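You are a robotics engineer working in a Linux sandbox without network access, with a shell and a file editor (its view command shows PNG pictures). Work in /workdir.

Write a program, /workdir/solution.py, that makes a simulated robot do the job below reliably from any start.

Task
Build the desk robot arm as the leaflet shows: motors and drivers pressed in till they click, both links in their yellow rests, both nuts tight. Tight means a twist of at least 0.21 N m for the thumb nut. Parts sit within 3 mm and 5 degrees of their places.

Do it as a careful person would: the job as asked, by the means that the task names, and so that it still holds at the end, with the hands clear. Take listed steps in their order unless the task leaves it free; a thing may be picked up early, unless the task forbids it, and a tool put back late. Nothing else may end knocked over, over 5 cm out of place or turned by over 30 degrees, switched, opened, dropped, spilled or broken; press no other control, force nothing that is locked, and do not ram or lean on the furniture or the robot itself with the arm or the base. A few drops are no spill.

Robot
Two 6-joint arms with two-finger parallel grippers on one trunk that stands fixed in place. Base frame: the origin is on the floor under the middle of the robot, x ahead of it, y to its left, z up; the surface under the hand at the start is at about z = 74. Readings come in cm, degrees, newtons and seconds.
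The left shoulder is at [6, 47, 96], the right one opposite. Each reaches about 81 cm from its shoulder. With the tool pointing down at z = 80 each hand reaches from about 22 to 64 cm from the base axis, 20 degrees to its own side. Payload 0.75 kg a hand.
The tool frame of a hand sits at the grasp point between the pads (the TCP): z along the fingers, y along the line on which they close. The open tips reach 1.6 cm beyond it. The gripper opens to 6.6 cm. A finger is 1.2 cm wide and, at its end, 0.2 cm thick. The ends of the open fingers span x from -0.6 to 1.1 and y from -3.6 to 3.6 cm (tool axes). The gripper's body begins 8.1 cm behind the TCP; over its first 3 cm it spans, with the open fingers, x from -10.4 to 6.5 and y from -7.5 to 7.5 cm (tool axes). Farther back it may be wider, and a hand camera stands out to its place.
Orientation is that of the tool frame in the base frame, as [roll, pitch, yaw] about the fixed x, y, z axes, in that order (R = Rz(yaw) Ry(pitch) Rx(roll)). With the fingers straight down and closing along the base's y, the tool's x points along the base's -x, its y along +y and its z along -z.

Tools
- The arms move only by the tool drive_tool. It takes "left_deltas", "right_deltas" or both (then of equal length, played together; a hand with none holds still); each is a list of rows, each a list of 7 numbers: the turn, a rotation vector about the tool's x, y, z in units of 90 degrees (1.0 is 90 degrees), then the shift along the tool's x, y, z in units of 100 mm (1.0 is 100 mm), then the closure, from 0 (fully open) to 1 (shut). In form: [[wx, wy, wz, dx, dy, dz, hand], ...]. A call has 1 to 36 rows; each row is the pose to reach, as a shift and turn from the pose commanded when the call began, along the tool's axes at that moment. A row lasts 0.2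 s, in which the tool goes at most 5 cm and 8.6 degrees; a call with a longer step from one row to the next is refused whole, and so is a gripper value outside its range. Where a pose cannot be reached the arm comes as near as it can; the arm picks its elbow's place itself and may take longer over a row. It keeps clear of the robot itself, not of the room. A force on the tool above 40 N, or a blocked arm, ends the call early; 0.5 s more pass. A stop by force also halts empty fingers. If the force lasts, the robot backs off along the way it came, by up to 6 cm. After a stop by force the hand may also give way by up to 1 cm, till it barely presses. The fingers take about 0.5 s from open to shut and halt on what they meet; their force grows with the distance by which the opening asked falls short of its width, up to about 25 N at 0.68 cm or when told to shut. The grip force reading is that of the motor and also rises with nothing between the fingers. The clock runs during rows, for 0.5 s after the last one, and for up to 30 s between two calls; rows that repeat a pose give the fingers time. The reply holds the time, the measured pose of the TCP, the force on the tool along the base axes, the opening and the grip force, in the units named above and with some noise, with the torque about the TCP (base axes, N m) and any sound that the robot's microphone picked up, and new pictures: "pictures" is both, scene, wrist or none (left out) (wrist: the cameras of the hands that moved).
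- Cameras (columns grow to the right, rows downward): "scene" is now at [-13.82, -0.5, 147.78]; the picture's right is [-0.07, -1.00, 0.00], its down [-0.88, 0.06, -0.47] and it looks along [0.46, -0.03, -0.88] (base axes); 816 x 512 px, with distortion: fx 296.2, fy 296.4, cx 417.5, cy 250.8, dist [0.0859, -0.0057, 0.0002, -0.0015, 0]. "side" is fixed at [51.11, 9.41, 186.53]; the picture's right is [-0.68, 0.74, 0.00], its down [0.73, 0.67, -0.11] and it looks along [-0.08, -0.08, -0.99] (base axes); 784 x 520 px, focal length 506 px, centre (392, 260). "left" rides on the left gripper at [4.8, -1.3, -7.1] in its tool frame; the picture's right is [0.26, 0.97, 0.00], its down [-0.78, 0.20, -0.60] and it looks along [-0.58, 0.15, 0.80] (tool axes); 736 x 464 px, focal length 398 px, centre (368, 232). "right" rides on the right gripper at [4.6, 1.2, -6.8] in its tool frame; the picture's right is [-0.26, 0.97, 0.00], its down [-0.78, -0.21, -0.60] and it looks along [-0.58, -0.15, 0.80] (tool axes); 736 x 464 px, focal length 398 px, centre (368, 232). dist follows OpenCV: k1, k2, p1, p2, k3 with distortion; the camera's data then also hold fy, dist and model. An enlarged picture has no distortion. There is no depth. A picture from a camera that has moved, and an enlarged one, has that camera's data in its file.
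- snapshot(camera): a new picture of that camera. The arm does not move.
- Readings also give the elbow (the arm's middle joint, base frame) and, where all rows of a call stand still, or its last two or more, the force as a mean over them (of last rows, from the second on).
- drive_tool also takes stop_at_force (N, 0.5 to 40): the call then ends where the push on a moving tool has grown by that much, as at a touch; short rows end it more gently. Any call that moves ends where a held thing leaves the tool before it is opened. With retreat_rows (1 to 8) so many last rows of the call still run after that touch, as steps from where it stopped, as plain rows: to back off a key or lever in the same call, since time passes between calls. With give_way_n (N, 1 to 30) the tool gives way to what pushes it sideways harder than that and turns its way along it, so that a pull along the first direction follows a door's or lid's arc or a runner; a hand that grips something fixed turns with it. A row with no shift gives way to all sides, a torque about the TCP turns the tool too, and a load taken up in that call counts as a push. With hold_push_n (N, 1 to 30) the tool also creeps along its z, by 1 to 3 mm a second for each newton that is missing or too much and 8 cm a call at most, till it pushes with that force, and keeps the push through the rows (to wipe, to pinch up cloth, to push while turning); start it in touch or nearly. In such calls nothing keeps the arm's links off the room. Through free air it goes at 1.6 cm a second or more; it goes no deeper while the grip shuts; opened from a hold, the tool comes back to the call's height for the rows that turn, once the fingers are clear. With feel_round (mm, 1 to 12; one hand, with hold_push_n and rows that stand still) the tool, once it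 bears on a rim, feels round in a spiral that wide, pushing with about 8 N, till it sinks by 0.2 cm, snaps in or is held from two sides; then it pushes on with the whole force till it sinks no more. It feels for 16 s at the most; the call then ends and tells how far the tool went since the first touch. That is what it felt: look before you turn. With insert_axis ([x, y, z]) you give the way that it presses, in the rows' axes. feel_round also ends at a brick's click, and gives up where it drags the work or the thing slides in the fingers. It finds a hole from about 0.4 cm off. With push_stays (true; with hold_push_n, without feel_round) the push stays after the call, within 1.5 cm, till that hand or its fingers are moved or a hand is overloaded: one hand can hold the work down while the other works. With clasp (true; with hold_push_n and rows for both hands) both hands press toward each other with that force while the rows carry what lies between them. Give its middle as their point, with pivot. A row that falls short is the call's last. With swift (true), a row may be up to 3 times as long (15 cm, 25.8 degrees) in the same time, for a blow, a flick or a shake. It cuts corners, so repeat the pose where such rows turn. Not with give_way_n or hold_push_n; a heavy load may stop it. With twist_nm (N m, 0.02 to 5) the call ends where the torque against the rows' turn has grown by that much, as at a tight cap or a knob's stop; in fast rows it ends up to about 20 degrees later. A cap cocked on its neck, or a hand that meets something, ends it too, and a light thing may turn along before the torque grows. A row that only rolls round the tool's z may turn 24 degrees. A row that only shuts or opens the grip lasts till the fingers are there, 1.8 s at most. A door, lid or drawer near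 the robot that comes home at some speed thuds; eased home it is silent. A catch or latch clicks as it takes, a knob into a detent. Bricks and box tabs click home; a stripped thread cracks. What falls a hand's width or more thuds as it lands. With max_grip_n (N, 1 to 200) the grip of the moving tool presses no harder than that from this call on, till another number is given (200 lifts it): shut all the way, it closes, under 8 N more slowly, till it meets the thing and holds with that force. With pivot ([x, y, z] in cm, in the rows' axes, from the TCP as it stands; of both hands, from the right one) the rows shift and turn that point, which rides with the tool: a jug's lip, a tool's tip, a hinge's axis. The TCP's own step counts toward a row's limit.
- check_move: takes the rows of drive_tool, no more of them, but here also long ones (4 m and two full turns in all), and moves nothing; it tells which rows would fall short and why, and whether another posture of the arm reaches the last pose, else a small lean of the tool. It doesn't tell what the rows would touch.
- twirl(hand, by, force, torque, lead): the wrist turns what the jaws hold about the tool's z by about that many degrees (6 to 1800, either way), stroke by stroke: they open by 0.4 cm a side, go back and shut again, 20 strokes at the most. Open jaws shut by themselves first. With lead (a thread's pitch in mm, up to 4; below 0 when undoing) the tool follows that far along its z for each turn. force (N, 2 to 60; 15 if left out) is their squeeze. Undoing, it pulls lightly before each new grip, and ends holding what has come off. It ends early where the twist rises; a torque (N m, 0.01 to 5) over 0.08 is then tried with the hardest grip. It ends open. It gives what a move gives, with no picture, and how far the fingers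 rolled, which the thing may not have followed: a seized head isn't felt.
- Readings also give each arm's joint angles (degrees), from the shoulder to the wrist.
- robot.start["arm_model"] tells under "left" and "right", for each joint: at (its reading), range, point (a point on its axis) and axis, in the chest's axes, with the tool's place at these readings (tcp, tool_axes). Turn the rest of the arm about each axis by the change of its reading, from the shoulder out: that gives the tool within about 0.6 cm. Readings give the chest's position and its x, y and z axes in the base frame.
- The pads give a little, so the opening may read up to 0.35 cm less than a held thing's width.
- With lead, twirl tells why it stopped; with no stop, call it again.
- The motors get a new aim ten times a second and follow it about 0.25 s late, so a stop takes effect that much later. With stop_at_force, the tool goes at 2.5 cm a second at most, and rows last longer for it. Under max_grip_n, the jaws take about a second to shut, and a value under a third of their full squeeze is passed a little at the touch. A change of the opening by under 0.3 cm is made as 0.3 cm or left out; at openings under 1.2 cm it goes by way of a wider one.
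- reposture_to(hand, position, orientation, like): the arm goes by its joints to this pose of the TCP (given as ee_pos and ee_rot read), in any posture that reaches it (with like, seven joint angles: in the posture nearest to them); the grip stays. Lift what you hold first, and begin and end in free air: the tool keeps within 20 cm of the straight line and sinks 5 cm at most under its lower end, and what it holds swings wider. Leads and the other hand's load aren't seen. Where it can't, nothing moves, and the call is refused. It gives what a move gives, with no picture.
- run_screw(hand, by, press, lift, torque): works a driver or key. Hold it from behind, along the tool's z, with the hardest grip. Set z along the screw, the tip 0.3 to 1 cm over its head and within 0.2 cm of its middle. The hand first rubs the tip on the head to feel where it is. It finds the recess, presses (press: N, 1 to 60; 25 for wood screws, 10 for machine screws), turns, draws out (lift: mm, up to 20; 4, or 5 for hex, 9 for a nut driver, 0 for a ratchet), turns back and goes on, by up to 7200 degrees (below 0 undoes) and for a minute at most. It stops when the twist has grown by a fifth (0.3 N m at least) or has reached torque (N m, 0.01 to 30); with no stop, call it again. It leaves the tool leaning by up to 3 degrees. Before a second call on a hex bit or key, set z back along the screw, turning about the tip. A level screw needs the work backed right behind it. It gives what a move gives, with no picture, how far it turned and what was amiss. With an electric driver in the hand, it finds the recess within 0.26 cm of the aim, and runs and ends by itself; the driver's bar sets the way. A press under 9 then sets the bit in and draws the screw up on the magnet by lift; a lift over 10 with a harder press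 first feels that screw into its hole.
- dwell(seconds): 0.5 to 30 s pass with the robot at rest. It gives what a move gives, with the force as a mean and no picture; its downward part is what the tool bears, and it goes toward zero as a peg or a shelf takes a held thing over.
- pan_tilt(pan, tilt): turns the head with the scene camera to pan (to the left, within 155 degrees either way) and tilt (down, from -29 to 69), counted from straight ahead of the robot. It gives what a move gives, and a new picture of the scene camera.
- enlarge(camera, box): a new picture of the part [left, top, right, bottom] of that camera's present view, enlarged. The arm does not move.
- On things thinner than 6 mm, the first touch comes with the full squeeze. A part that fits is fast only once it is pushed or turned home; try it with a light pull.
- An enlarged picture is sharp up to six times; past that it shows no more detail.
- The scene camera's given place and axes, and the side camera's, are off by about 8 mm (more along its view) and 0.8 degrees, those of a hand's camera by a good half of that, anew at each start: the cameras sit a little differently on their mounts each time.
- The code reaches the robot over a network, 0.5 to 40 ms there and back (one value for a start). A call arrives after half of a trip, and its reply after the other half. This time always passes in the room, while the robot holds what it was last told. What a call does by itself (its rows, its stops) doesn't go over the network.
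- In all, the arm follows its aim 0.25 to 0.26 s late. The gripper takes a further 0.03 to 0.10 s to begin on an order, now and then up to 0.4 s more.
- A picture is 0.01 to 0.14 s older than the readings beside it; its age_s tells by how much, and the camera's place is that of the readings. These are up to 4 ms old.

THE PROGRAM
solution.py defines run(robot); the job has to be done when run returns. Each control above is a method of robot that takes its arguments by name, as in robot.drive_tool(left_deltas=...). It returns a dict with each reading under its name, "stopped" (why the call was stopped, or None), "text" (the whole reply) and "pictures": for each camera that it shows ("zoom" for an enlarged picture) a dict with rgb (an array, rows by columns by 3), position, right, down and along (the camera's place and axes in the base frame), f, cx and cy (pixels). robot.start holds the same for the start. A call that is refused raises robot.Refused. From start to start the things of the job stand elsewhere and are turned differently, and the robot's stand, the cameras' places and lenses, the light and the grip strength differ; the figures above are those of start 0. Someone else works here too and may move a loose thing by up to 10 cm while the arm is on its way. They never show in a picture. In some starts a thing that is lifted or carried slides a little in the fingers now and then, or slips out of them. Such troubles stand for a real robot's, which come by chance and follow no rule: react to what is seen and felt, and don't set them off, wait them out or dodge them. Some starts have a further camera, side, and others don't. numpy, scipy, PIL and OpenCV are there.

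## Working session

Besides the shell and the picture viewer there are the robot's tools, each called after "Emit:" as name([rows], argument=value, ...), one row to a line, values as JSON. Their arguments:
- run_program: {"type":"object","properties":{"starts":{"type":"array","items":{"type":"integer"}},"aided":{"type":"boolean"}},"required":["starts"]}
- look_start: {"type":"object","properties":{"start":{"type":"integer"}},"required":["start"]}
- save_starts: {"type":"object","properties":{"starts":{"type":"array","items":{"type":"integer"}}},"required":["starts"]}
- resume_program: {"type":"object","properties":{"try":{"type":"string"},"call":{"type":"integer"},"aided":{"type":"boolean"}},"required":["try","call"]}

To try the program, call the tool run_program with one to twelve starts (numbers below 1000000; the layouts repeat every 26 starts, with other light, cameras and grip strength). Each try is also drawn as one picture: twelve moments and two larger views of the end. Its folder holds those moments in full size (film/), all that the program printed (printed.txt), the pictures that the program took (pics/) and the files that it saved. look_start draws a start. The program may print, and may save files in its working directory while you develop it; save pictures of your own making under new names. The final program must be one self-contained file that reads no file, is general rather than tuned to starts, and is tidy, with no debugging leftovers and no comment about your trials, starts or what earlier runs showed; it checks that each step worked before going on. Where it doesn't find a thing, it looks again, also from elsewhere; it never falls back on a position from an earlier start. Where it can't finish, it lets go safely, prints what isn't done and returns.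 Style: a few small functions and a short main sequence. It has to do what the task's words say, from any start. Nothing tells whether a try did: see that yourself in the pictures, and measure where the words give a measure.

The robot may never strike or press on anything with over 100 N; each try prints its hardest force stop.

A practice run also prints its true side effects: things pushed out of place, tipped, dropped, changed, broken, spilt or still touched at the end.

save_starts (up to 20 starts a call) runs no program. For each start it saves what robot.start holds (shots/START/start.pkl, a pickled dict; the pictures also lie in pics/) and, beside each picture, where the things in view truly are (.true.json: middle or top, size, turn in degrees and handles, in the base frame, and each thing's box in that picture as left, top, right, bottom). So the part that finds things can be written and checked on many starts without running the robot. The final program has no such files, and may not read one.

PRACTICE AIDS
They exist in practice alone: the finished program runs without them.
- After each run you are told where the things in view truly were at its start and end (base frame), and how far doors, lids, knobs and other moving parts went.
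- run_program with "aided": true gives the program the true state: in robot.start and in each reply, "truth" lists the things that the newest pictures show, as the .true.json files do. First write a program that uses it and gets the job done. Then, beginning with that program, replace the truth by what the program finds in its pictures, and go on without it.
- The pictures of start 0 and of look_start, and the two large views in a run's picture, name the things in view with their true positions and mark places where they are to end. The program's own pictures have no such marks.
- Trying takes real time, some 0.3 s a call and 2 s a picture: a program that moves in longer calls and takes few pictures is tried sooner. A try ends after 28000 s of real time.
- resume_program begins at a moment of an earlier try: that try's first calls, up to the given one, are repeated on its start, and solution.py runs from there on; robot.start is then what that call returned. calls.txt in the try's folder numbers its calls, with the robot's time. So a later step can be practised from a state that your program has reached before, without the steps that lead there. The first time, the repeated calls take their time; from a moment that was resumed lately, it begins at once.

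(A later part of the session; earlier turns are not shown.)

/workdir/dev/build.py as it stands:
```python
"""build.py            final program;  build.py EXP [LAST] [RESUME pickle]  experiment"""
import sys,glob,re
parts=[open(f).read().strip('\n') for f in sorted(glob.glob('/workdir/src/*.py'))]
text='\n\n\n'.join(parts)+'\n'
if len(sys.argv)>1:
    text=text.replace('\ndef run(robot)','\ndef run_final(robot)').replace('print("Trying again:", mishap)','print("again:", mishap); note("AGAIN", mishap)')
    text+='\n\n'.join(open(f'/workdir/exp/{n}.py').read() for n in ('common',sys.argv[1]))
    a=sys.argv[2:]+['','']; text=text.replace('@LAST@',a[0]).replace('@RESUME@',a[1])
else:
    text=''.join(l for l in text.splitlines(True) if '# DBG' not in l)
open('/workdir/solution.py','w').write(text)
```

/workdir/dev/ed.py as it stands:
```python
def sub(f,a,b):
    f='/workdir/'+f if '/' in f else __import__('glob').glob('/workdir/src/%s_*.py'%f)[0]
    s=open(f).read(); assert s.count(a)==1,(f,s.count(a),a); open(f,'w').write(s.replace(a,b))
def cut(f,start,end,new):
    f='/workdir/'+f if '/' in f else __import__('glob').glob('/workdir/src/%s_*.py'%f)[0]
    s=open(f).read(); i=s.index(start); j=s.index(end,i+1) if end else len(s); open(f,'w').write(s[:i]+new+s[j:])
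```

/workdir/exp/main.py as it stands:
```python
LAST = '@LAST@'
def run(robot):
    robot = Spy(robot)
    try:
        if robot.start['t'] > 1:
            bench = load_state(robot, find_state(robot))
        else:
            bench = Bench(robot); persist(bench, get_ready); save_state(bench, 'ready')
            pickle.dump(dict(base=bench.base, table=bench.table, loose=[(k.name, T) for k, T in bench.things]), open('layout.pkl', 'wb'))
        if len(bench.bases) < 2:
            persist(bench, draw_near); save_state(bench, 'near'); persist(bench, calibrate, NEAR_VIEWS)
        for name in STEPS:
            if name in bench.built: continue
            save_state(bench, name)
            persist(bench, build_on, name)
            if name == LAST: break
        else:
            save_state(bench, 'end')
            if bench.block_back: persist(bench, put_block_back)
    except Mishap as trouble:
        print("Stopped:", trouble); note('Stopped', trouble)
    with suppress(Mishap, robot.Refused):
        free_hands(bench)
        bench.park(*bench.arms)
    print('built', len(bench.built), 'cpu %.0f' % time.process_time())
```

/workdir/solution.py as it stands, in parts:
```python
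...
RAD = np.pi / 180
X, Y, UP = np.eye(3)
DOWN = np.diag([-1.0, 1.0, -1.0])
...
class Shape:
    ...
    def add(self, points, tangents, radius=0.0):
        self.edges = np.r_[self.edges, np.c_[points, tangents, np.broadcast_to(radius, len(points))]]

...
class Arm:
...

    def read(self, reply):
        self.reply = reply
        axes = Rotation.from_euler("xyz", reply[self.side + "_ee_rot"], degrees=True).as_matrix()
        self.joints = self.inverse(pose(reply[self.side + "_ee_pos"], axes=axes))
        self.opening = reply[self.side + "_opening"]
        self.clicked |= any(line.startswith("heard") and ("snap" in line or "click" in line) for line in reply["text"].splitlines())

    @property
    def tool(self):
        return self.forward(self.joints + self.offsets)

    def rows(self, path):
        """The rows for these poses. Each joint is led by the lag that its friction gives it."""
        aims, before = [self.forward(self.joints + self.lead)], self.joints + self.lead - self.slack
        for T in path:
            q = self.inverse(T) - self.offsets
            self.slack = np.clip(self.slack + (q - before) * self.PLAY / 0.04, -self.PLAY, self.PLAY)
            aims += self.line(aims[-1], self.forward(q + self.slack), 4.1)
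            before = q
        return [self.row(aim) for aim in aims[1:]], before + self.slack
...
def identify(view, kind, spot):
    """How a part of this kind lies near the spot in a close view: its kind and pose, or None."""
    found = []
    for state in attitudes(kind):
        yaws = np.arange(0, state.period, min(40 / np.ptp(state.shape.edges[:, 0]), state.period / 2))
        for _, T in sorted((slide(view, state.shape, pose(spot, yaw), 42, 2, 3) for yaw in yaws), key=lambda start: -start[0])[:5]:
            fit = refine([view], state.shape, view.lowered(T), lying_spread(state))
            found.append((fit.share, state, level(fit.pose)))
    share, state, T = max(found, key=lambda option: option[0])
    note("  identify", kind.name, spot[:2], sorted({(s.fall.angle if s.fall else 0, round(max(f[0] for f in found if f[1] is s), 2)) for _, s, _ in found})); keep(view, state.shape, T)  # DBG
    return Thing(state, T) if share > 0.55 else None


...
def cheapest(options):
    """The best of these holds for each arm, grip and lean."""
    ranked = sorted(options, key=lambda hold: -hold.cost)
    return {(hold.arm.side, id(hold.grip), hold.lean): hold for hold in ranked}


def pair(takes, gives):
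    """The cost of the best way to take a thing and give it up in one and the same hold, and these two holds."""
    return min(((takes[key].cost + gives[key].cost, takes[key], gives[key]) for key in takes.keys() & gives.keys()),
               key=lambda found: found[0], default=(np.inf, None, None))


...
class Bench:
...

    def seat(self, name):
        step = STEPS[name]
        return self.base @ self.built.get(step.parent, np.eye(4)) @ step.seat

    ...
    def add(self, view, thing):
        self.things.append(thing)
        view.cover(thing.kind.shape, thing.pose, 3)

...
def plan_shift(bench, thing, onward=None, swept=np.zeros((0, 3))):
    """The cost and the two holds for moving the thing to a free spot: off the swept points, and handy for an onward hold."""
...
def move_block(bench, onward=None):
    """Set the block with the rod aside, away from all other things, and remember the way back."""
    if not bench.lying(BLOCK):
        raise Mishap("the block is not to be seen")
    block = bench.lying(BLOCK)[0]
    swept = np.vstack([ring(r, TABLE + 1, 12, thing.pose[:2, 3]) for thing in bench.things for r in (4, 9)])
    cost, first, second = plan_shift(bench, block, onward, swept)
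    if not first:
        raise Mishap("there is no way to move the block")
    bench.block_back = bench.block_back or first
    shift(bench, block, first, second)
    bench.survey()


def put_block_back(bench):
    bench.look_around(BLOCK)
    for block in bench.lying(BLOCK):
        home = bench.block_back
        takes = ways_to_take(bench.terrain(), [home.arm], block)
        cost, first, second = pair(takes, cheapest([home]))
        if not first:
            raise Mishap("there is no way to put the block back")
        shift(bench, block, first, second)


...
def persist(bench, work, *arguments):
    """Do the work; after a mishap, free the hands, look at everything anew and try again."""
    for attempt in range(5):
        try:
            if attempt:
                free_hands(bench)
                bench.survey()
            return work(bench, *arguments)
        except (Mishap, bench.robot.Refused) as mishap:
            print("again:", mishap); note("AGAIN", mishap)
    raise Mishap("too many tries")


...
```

```bash
cd /workdir; cat > /tmp/e1.py <<'EOF'
exec(open('/workdir/dev/ed.py').read())
sub('f', 'min(40 / np.ptp(state.shape.edges[:, 0]), state.period / 2))', 'min(40 / np.ptp(state.shape.edges[:, 0]), state.period / 2, 12))')
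sub('j', '''    """Do the work; after a mishap, free the hands, look at everything anew and try again."""
    for attempt in range(7):
''', '''    """Do the work. After a mishap or a fit that breaks down, free the hands, look anew and try again, for up to 15 minutes."""
    begun = bench.time
    for attempt in range(7):
        if bench.time > begun + 900:
            break
''')
sub('j', 'except (Mishap, bench.robot.Refused) as mishap:', 'except (Mishap, ValueError, bench.robot.Refused) as mishap:')
sub('h', '''    def seat(self, name):''', '''    @property
    def time(self):
        return max(arm.reply["t"] for arm in self.arms)

    def seat(self, name):''')
EOF
python3 /tmp/e1.py; python3 dev/build.py; python3 -m py_compile solution.py && echo ok; grep -nE '\b(note|keep|probe|heard)\(|DBG|open\(|pickle' solution.py; python3 -m pyflakes solution.py 2>&1 | head; wc solution.py; python3 - <<'EOF'
import ast,builtins,symtable
src=open('/workdir/solution.py').read()
top=symtable.symtable(src,'s','exec')
G={s.get_name() for s in top.get_symbols() if s.is_assigned() or s.is_imported() or s.is_namespace()}
used=set()
def walk(t):
    for s in t.get_symbols():
        if s.is_global() and s.is_referenced() or (t is top and s.is_referenced()):
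            used.add(s.get_name())
            if s.get_name() not in G and not hasattr(builtins,s.get_name()): print('undefined',s.get_name(),t.get_name())
    if t is not top and t.get_type()=='function':
        for s in t.get_symbols():
            if s.is_local() and not s.is_referenced() and s.get_name() not in ('_',) and not any(s.get_name() in [x.get_name() for x in c.get_symbols()] or any(s.get_name() in [x.get_name() for x in d.get_symbols()] for d in c.get_children()) for c in t.get_children()): print('unused',t.get_name(),s.get_name())
    for c in t.get_children(): walk(c)
walk(top); print('unused globals',G-used)
EOF
cat /tmp/sim_a.txt /tmp/sim_b.txt | awk '{print $1, "...", $(NF-5), $(NF-4), $(NF-3), $(NF-2), $(NF-1), $NF}'
```

```text
ok
python3.13: No module named pyflakes
 1702 10562 82795 solution.py
unused rect x
unused rect y
unused rect z
unused rect at
unused sample image
unused genexpr .0
unused genexpr z
unused genexpr .0
unused genexpr .0
unused genexpr .0
unused across width
unused across height
unused across x
unused across fine
unused fallen width
unused genexpr .0
unused genexpr .0
unused line self
unused genexpr .0
unused levers self
unused levers about
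unused genexpr .0
unused genexpr .0
unused genexpr .0
unused shade_of colours
unused search spread
unused genexpr .0
unused genexpr .0
unused genexpr .0
unused cells self
unused outposts n
unused genexpr .0
unused genexpr .0
unused travel terrain
unused genexpr .0
unused lying kind
unused genexpr .0
unused genexpr .0
unused genexpr .0
unused genexpr .0
unused genexpr .0
unused genexpr .0
unused genexpr .0
unused genexpr .0
unused genexpr .0
unused genexpr .0
unused genexpr .0
unused genexpr .0
unused genexpr .0
unused genexpr .0
unused genexpr .0
unused swept_points points
unused drag first
unused drag n
unused genexpr .0
unused genexpr .0
unused move_block cost
unused put_block_back cost
unused plan_fetch terrain
unused plan_fetch anyhow
unused genexpr .0
unused genexpr .0
unused genexpr .0
unused fetch excess
unused fetch least
unused genexpr .0
unused genexpr .0
unused genexpr .0
unused genexpr .0
unused genexpr .0
unused globals {'X', 'run'}
5 ... r0/45#477 [bush>54,-6 l46] r16/99#560 r0/74#645 28s
6 ... r8/52#575 r0/43#366 r0/45#507 r0/83#501 r0/74#681 21s
7 ... r0/38#566 r0/43#262 r0/45#406 r0/83#416 r-8/65#471 33s
14 ... [nut>57,-45 r16] r0/45#462 r0/83#464 r0/74#618 23s
18 ... r0/45#419 [bush>54,-6 l46] r16/99#501 r0/74#548 30s
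48 ... [block>57,-39 r24] r-8/37#659 [block>72,-48 r24] 32s
```

```bash
cd /workdir; cat src/b_edges.py; cat dev/t_sim.py
```

```text
# ---------------------------------------------------------------- fitting shapes to pictures

class Shape:
    """Edges to look for in a picture, and the convex lumps that hide them and take up room."""

    def __init__(self):
        self.edges = np.zeros((0, 7))
        self.lumps = []
        self.faces = []

    def add(self, points, tangents, radius=0.0):
        self.edges = np.r_[self.edges, np.c_[points, tangents, np.broadcast_to(radius, len(points))]]

    def line(self, a, b, n, radius=0.0):
        """A straight edge or, with a radius, one outline of a rod about that line."""
        a, b = np.array(a, float), np.array(b, float)
        along = (np.arange(n)[:, None] + 0.8) / (n + 0.6)
        self.add(a + along * (b - a), np.tile(unit(b - a), (n, 1)), radius)

    def loop(self, corners, step, radius=0.0):
        for a, b in zip(corners, np.roll(corners, -1, 0)):
            self.line(a, b, int(np.ceil(np.linalg.norm(b - a) / step)), radius)

    def circle(self, r, z, n, at=(0, 0)):
        self.add(ring(r, z, n, at), ring(1, 0, n, start=90))

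    def sides(self, r, low, high, n, at=(0, 0)):
        self.line((*at, low), (*at, high), n, r)
        self.line((*at, high), (*at, low), n, r)

    def lump(self, *corners):
        corners = np.vstack(corners)
        self.lumps.append(corners)
        self.faces.append(np.unique(ConvexHull(corners).equations.round(5), axis=0))

    def drum(self, r, low, high, at=(0, 0), top=None):
        self.lump(ring(r, low, 24, at), ring(top or r, high, 24, at))

    def join(self, other, T, edges=True):
        if edges:
            self.add(apply(T, other.edges[:, :3]), other.edges[:, 3:6] @ T[:3, :3].T, other.edges[:, 6])
        self.lumps += [apply(T, lump) for lump in other.lumps]
        self.faces += [faces @ inv(T) for faces in other.faces]
        return self

    def hides(self, eye, points, slack=0.03):
        hidden = np.zeros(len(points), bool)
        for faces in self.faces:
            near = faces[:, :3] @ eye + faces[:, 3] + slack
            far = points @ faces[:, :3].T + faces[:, 3] + slack
            cut = near / (near - far + 1e-12)
            enter = np.where((near > 0) & (far <= 0), cut, 0).max(1)
            leave = np.where((near <= 0) & (far > 0), cut, 1).min(1)
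            hidden |= (enter < leave) & ~((near > 0) & (far > 0)).any(1)
        return hidden


def sample(image, pixels):
    grid = (pixels.reshape(len(pixels), -1, 2) - 0.5).astype(np.float32)
    values = [cv2.remap(image, rows, None, cv2.INTER_LINEAR, borderMode=cv2.BORDER_REPLICATE)
              for rows in np.array_split(grid, len(grid) // 30000 + 1)]
    return np.concatenate(values).reshape(*pixels.shape[:-1], -1)


def camera_pose(picture):
    axes = np.array([picture["right"], picture["down"], picture["along"]], float).T
    return pose(picture["position"], axes=Rotation.from_matrix(axes).as_matrix())


class View:
    """A picture with the pose of its camera and a mask of the pixels that are not to be used."""

    def __init__(self, picture, camera):
        self.rgb = np.asarray(picture["rgb"], np.float32)
        self.rgb = self.rgb * np.float32(140 / max(np.percentile(self.rgb[::4, ::4], 75), 20))
        self.smooth = cv2.GaussianBlur(self.rgb, (0, 0), 0.7)
        self.focal = float(picture["f"])
        self.centre = np.array([picture["cx"], picture["cy"]], float)
        self.camera = camera
        self.mask = np.zeros(self.rgb.shape[:2], np.uint8)
        self.fields = {}

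    def project(self, points):
        local = apply(inv(self.camera), points)
        return self.centre + self.focal * local[..., :2] / np.maximum(local[..., 2:], 0.3)

    def lowered(self, T):
        """The pose on the table that looks like T from here."""
        ray = self.camera[:3, 2]
        return level(pose(ray * (TABLE - T[2, 3]) / ray[2]) @ T)

    def cover(self, shape, T, margin=4):
        for lump in shape.lumps:
            hull = cv2.convexHull(self.project(apply(T, lump)).round().astype(np.int32))
            cv2.fillConvexPoly(self.mask, hull, 1)
            cv2.polylines(self.mask, [hull], True, 1, 2 * margin)

    def shows(self, pixels):
        size = np.array(self.mask.shape[::-1])
        column, row = np.moveaxis(np.clip(pixels, 0, size - 1).astype(int), -1, 0)
        return ((pixels > 3) & (pixels < size - 3)).all(-1) & (self.mask[row, column] == 0)

    def outline(self, shape, T):
        """The edge points that should show: in the shape's frame, as pixels, and their normals there."""
        eye = apply(inv(T), self.camera[:3, 3])
        points, tangents, radius = np.split(shape.edges, [3, 6], 1)
        sight = np.cross(np.cross(tangents, points - eye), tangents)
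        sine = np.clip(radius / np.linalg.norm(sight, axis=1, keepdims=True), -1, 1)
        points = points + radius * (np.sqrt(1 - sine ** 2) * np.cross(unit(sight), tangents) - sine * unit(sight))
        pixels = self.project(apply(T, points))
        keep = self.shows(pixels)
        keep[keep] = ~shape.hides(eye, points[keep])
        points, pixels = points[keep], pixels[keep]
        along = unit(self.project(apply(T, points + 1e-3 * tangents[keep])) - pixels)
        return points, pixels, along[:, ::-1] * [-1, 1]

    def field(self, blur):
        """How strongly, and in which direction, an edge runs near each pixel."""
        if blur not in self.fields:
            image = cv2.GaussianBlur(self.rgb, (0, 0), 1.0)
            x, y = cv2.Sobel(image, -1, 1, 0) / 8, cv2.Sobel(image, -1, 0, 1) / 8
            field = np.dstack([(x * x - y * y).mean(2), 2 * (x * y).mean(2)])
            field /= (x * x + y * y).mean(2)[..., None] + 16
            self.fields[blur] = cv2.GaussianBlur(field * (self.mask == 0)[..., None], (0, 0), blur)
        return self.fields[blur]

    def nearest_edges(self, pixels, normals, reach):
        """How far along each normal the likeliest edge lies, and whether there is one."""
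        steps = np.arange(-reach - 1, reach + 1.01, 0.5)
        across = (normals[:, ::-1] * [1, -1])[:, None, None] * np.array([[-1.2], [0], [1.2]])
        profile = sample(self.smooth, (pixels[:, None] + steps[:, None] * normals[:, None])[:, :, None] + across).mean(2)
        slope = np.linalg.norm(profile[:, 2:] - profile[:, :-2], axis=2) / np.sqrt(3)
        before, peak, after, steps = slope[:, :-2], slope[:, 1:-1], slope[:, 2:], steps[2:-2]
        score = ((peak > before) & (peak >= after) & (peak > 2.5)) * np.sqrt(peak) * np.exp(-1.4 * (steps / reach) ** 2)
        best = np.arange(len(pixels)), score.argmax(1)
        bend = np.minimum(before[best] - 2 * peak[best] + after[best], -1e-6)
        return steps[best[1]] + 0.25 * (before[best] - after[best]) / bend, score[best] > 0


def slide(view, shape, T, reach, blur=1.5, step=2):
    """The score and pose after the shift across the picture that lays the shape best on its edges."""
    points, pixels, normals = view.outline(shape, T)
    if len(points) < 12:
        return 0.0, T
    steps = np.arange(-(reach // step), reach // step + 1) * step
    shifts = np.stack(np.meshgrid(steps, steps), -1).reshape(-1, 2)
    doubled = np.c_[normals[:, 0] ** 2 - normals[:, 1] ** 2, 2 * normals[:, 0] * normals[:, 1]]
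    scores = np.einsum("psk,pk->s", sample(view.field(blur), pixels[:, None] + shifts), doubled) / (len(points) + 12)
    depth = apply(inv(view.camera) @ T, points)[:, 2].mean()
    return scores.max(), pose(view.camera[:3, :2] @ shifts[scores.argmax()] * depth / view.focal) @ T


Fit = namedtuple("Fit", "pose share count information")


def refine(views, shape, T, spread, prior=None, reaches=(8, 6, 4, 3, 2, 2)):
    """Fit the pose to the edges. It may differ from prior by about spread (cm and degrees, own axes)."""
    prior = T if prior is None else prior
    stiffness = np.diag(1 / (np.array(spread) * [1, 1, 1, RAD, RAD, RAD]) ** 2)
    for reach in reaches:
        rows, misses, count = [np.zeros((0, 6))], [np.zeros(0)], 0
        for view in views:
            points, pixels, normals = view.outline(shape, T)
            if len(points):
                offsets, found = view.nearest_edges(pixels, normals, reach)
                seen = inv(view.camera) @ T
                local = apply(seen, points)
                pull = np.c_[normals, -(normals * local[:, :2]).sum(1) / local[:, 2]] * view.focal / local[:, 2:] @ seen[:3, :3]
                rows.append(np.c_[pull, np.cross(points, pull)][found])
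                misses.append(offsets[found])
                count += len(points)
        rows, misses = np.vstack(rows), np.concatenate(misses)
        step, drift = np.zeros(6), untwist(inv(prior) @ T)
        for _ in range(6):
            weighted = rows.T / (1 + (4 * (misses - rows @ step) / reach) ** 2) ** 1.5
            step = np.linalg.solve(weighted @ rows + stiffness, weighted @ misses - stiffness @ drift)
        T = T @ twist(step)
    return Fit(T, (abs(misses - rows @ step) < 1).sum() / max(count, 50), count, weighted @ rows + stiffness)
"""plan all steps offline on surveyed layouts"""
exec(open('/workdir/dev/lib.py').read())
KINDS = {k.name: k for k in SEARCH_ORDER + (LEAFLET,BLOCK,ROD)}
OUT=[]
def shift(bench,thing,first,second):
    OUT.append('[%s>%.0f,%.0f %s%d]'%(thing.kind.name[:7],*second.pose[:2,3],first.arm.side[0],first.lean))
    had=bench.lying(ROD)
    bench.things=[o for o in bench.things if o is not thing and not (thing.kind is BLOCK and o.kind is ROD)]+[Thing(thing.kind,second.pose)]
    if thing.kind is BLOCK and had: bench.things.append(Thing(ROD,second.pose@pose(.4*UP)))
def drag(bench,path,team): bench.base=path[-1]; OUT.append('drag%d'%len(team))
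def carry(bench,thing,first,deliver):
    bench.things=[o for o in bench.things if o is not thing]; deliver()
def insert(bench,name,hold):
    tool=hold.pose@grasp_of(hold.grip,hold.lean); v=View(dict(rgb=np.zeros((464,736,3)),f=398,cx=368,cy=232),pose(UP*(STEPS[name].entry+1.3))@tool@hold.arm.mount)
    v.cover(fingers(hold.grip.width),pose(UP*(STEPS[name].entry+1.3))@tool); v.cover(STEPS[name].kind.shape,pose(UP*(STEPS[name].entry+1.3))@hold.pose); n=len(v.outline(bench.assembly(),bench.base)[0])
    st=STEPS[name]; bench.built[name]=bench.built.get(st.parent,np.eye(4))@st.seat
    OUT.append('%s%d/%d'%(hold.arm.side[0],hold.lean,hold.arm.inverse(pose(UP*STEPS[name].entry)@tool)[2])+'#%d'%n)
Bench.survey=lambda s,**k:None; Bench.park=lambda s,*a:None; Bench.look_around=lambda s,k:None
Arm.find_mount=lambda s,p:inv(s.tool)@camera_pose(p)
for s in map(int,sys.argv[1:]):
    OUT.clear(); t0=time.time(); S=pickle.load(open(sorted(glob.glob(f'/workdir/runs/*_start{s}/layout.pkl'))[-1],'rb'))
    B=Bench(Fake(s%26)); B.base=S['base']; B.table=S['table']; B.things=[Thing(KINDS[n],T) for n,T in S['loose']+S.get('fixed',[])]
    if not B.lying(SHORT_MOTOR):
        t=[t for f in glob.glob(f'shots/{s%26}/pics/*.true.json') for t in json.load(open(f))['things'] if t['name']=='short motor'][0]
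        B.things.append(Thing(SHORT_MOTOR,pose((*t['centre'][:2],74),t['yaw'])))
    try:
        draw_near(B)
        for name in STEPS: build_on(B,name)
        if B.block_back: put_block_back(B)
    except Mishap as m: OUT.append('FAIL '+str(m))
    print(s,' '.join(OUT),'%.0fs'%(time.time()-t0),flush=True)
```

```bash
cd /workdir; cat > /tmp/e2.py <<'EOF'
exec(open('/workdir/dev/ed.py').read())
sub('a', 'X, Y, UP = np.eye(3)', 'Y, UP = np.eye(3)[1:]')
sub('j', 'cost, first, second = plan_shift(bench, block, onward, swept)', '_, first, second = plan_shift(bench, block, onward, swept)')
sub('j', 'cost, first, second = pair(takes, cheapest([home]))', '_, first, second = pair(takes, cheapest([home]))')
EOF
python3 /tmp/e2.py; grep -nE '\bX\b' src/* exp/common.py exp/main.py; sleep 75; cat /tmp/sim_a.txt /tmp/sim_b.txt | sed -E 's/#[0-9]+//g'; python3 dev/build.py; python3 -c "
import runpy; g=runpy.run_path('solution.py'); print(g['run'])"
```

```text
5 [bush>33,21 l0] [nut>51,-21 r0] [driver>36,-24 r0] [bearing>30,-33 r-8] drag2 [cup>48,-15 r22] r8/95 r0/58 l8/42 l0/69 l0/80 l0/65 l0/78 l0/68 l0/69 r0/44 [short m>39,-33 r-32] r0/42 r8/39 r0/38 r0/43 r0/45 [bush>54,-6 l46] r16/99 r0/74 28s
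6 [bush>36,-24 r0] [cup>51,21 l0] [bearing>36,39 l0] drag2 [cup>48,0 l16] r16/102 [driver>51,24 l34] l0/52 [driver>48,-21 r34] r0/73 l0/69 l0/80 l0/65 l0/78 l0/68 l0/69 l16/43 r0/42 r-8/65 r8/52 r0/43 r0/45 r0/83 r0/74 21s
7 [bush>39,-27 r0] [driver>42,27 l0] [driver>36,30 l0] [small g>45,-21 r0] [small g>30,-27 r0] [tall mo>30,33 l0] drag2 [cup>48,0 l16] r16/102 l0/52 l16/41 l0/69 l0/80 l0/65 r16/30 l0/68 l0/69 r0/44 r0/42 r0/51 r0/38 r0/43 r0/45 r0/83 r-8/65 33s
9 [forearm>37,-27 r0] [cup>39,27 l0] [nut>51,-36 r16] [driver>36,33 l0] [bearing>33,-33 r0] drag2 [cup>51,-3 l34] r16/100 l0/53 l8/43 l0/69 l0/80 l0/65 l0/79 l0/69 l0/70 r0/39 r8/44 r0/40 r8/48 r0/38 r0/40 [bush>51,0 l28] [bush>45,-24 r46] r0/81 r0/71 43s
10 [bush>30,-24 r0] [driver>33,-30 r0] drag2 [cup>48,0 l16] r16/102 l0/52 r0/73 r16/39 l8/87 l0/65 l8/87 l0/68 l0/69 r16/68 r0/42 r0/51 r0/38 r0/43 r0/45 r0/83 r0/74 15s
11 [bush>30,-24 r0] [driver>36,30 l0] [driver>30,30 l0] drag2 r8/95 l0/52 l8/42 l16/87 l0/80 l0/65 l0/78 l0/68 l0/69 r0/44 [block>51,-12 r24] r16/53 r0/43 r0/38 r0/43 r0/45 r0/83 r0/74 [block>63,-38 r24] 22s
14 [cup>33,21 l0] [small g>36,-30 r0] [large g>33,-39 r0] [bearing>45,24 l0] drag2 [cup>48,0 l16] r16/102 l0/52 l8/42 l0/69 l0/80 l0/65 l8/87 r16/49 l0/69 [bearing>51,21 l46] l16/43 r0/42 r0/44 r0/38 [large g>51,21 l28] l16/42 [nut>57,-45 r16] r0/45 r0/83 r0/74 23s
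18 [forearm>36,-28 r0] [cup>39,27 l0] [small g>30,33 l0] [bearing>30,-42 r0] drag2 [cup>48,0 l16] r16/102 l0/52 l8/42 l0/69 l0/80 l0/65 l0/78 l0/68 l0/69 r0/44 [short m>54,-27 r40] r0/42 r0/51 l8/46 r0/43 r0/45 [bush>54,-6 l46] r16/99 r0/74 30s
48 [cup>42,-33 r0] [nut>57,-45 r0] [bearing>45,12 l16] drag2 [cup>33,12 r22] l-8/42 [driver>33,9 l0] r16/85 [driver>33,9 l8] r16/44 [bearing>48,-3 l34] r8/95 [tall mo>33,9 l0] r16/103 [upper l>51,-15 l34] r0/87 r0/94 r0/87 r0/88 [bearing>51,-30 r40] r0/75 r0/83 r0/71 [small g>48,-3 l46] r16/96 [large g>51,-3 l34] r16/91 [nut>33,9 l16] [nut>54,-27 r16] r0/76 r8/48 [block>57,-39 r24] r-8/37 [block>72,-48 r24] 32s
1 [bush>36,-39 r0] [cup>33,-33 r0] [nut>45,24 l0] [nut>36,-48 r0] [driver>33,30 l0] [small g>39,15 l0] drag2 [cup>48,0 r16] l16/39 [driver>48,0 l16] r16/85 [driver>48,0 l16] r16/44 r16/102 [tall mo>33,9 l16] r16/103 [upper l>48,-2 l34] r16/90 [small g>33,9 l0] r16/108 r0/87 r0/88 [bearing>57,-51 r34] r0/75 r0/83 r0/71 [small g>51,-21 r34] r0/80 [large g>51,-3 l34] r16/91 [nut>33,12 l0] [nut>51,-24 r22] r0/76 r8/48 r-8/37 44s
4 [bush>30,-33 r0] [cup>30,9 l0] [small g>45,24 l0] [small g>39,-33 r0] [short m>33,-48 r0] [bearing>48,-39 r0] drag2 l-8/42 r0/73 [driver>33,9 l0] r16/74 r0/87 [tall mo>30,9 l0] r8/100 [upper l>31,9 l0] r16/90 r0/94 r0/87 r0/88 [bearing>39,-33 r34] r0/75 r0/83 r0/71 [small g>30,9 l0] r16/96 [large g>30,12 l0] r16/91 [nut>30,12 l0] [nut>42,-33 r22] r0/76 r8/48 r-8/37 35s
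<function run at 0x7f5999aa1440>
```

```bash
cd /workdir; rm -rf /tmp/src_036; cp -r src /tmp/src_036; cp solution.py /tmp/solution_036.py; sleep 20; pgrep -fa t_sim; cat /tmp/sim_b.txt | tail -2 | sed -E 's/#[0-9]+//g'; df -h /workdir | tail -1
```

```text
9483 timeout 500 python3 dev/t_sim.py 14 18 48 1 4 16 19
4 [bush>30,-33 r0] [cup>30,9 l0] [small g>45,24 l0] [small g>39,-33 r0] [short m>33,-48 r0] [bearing>48,-39 r0] drag2 l-8/42 r0/73 [driver>33,9 l0] r16/74 r0/87 [tall mo>30,9 l0] r8/100 [upper l>31,9 l0] r16/90 r0/94 r0/87 r0/88 [bearing>39,-33 r34] r0/75 r0/83 r0/71 [small g>30,9 l0] r16/96 [large g>30,12 l0] r16/91 [nut>30,12 l0] [nut>42,-33 r22] r0/76 r8/48 r-8/37 35s
16 [driver>42,27 l0] [small g>36,30 l0] [large g>36,-24 r0] [tall mo>33,24 l0] drag2 r16/101 l0/51 l8/41 l0/68 l0/80 [upper l>54,41 l40] l0/64 l0/78 l0/68 [nut>57,48 l8] l0/69 r16/67 r0/41 r0/50 r0/36 r0/42 [nut>51,-21 r22] r0/44 [bush>51,-21 r40] r0/83 r0/73 31s
/dev/vda        252G  7.0G   75G   9% /
```

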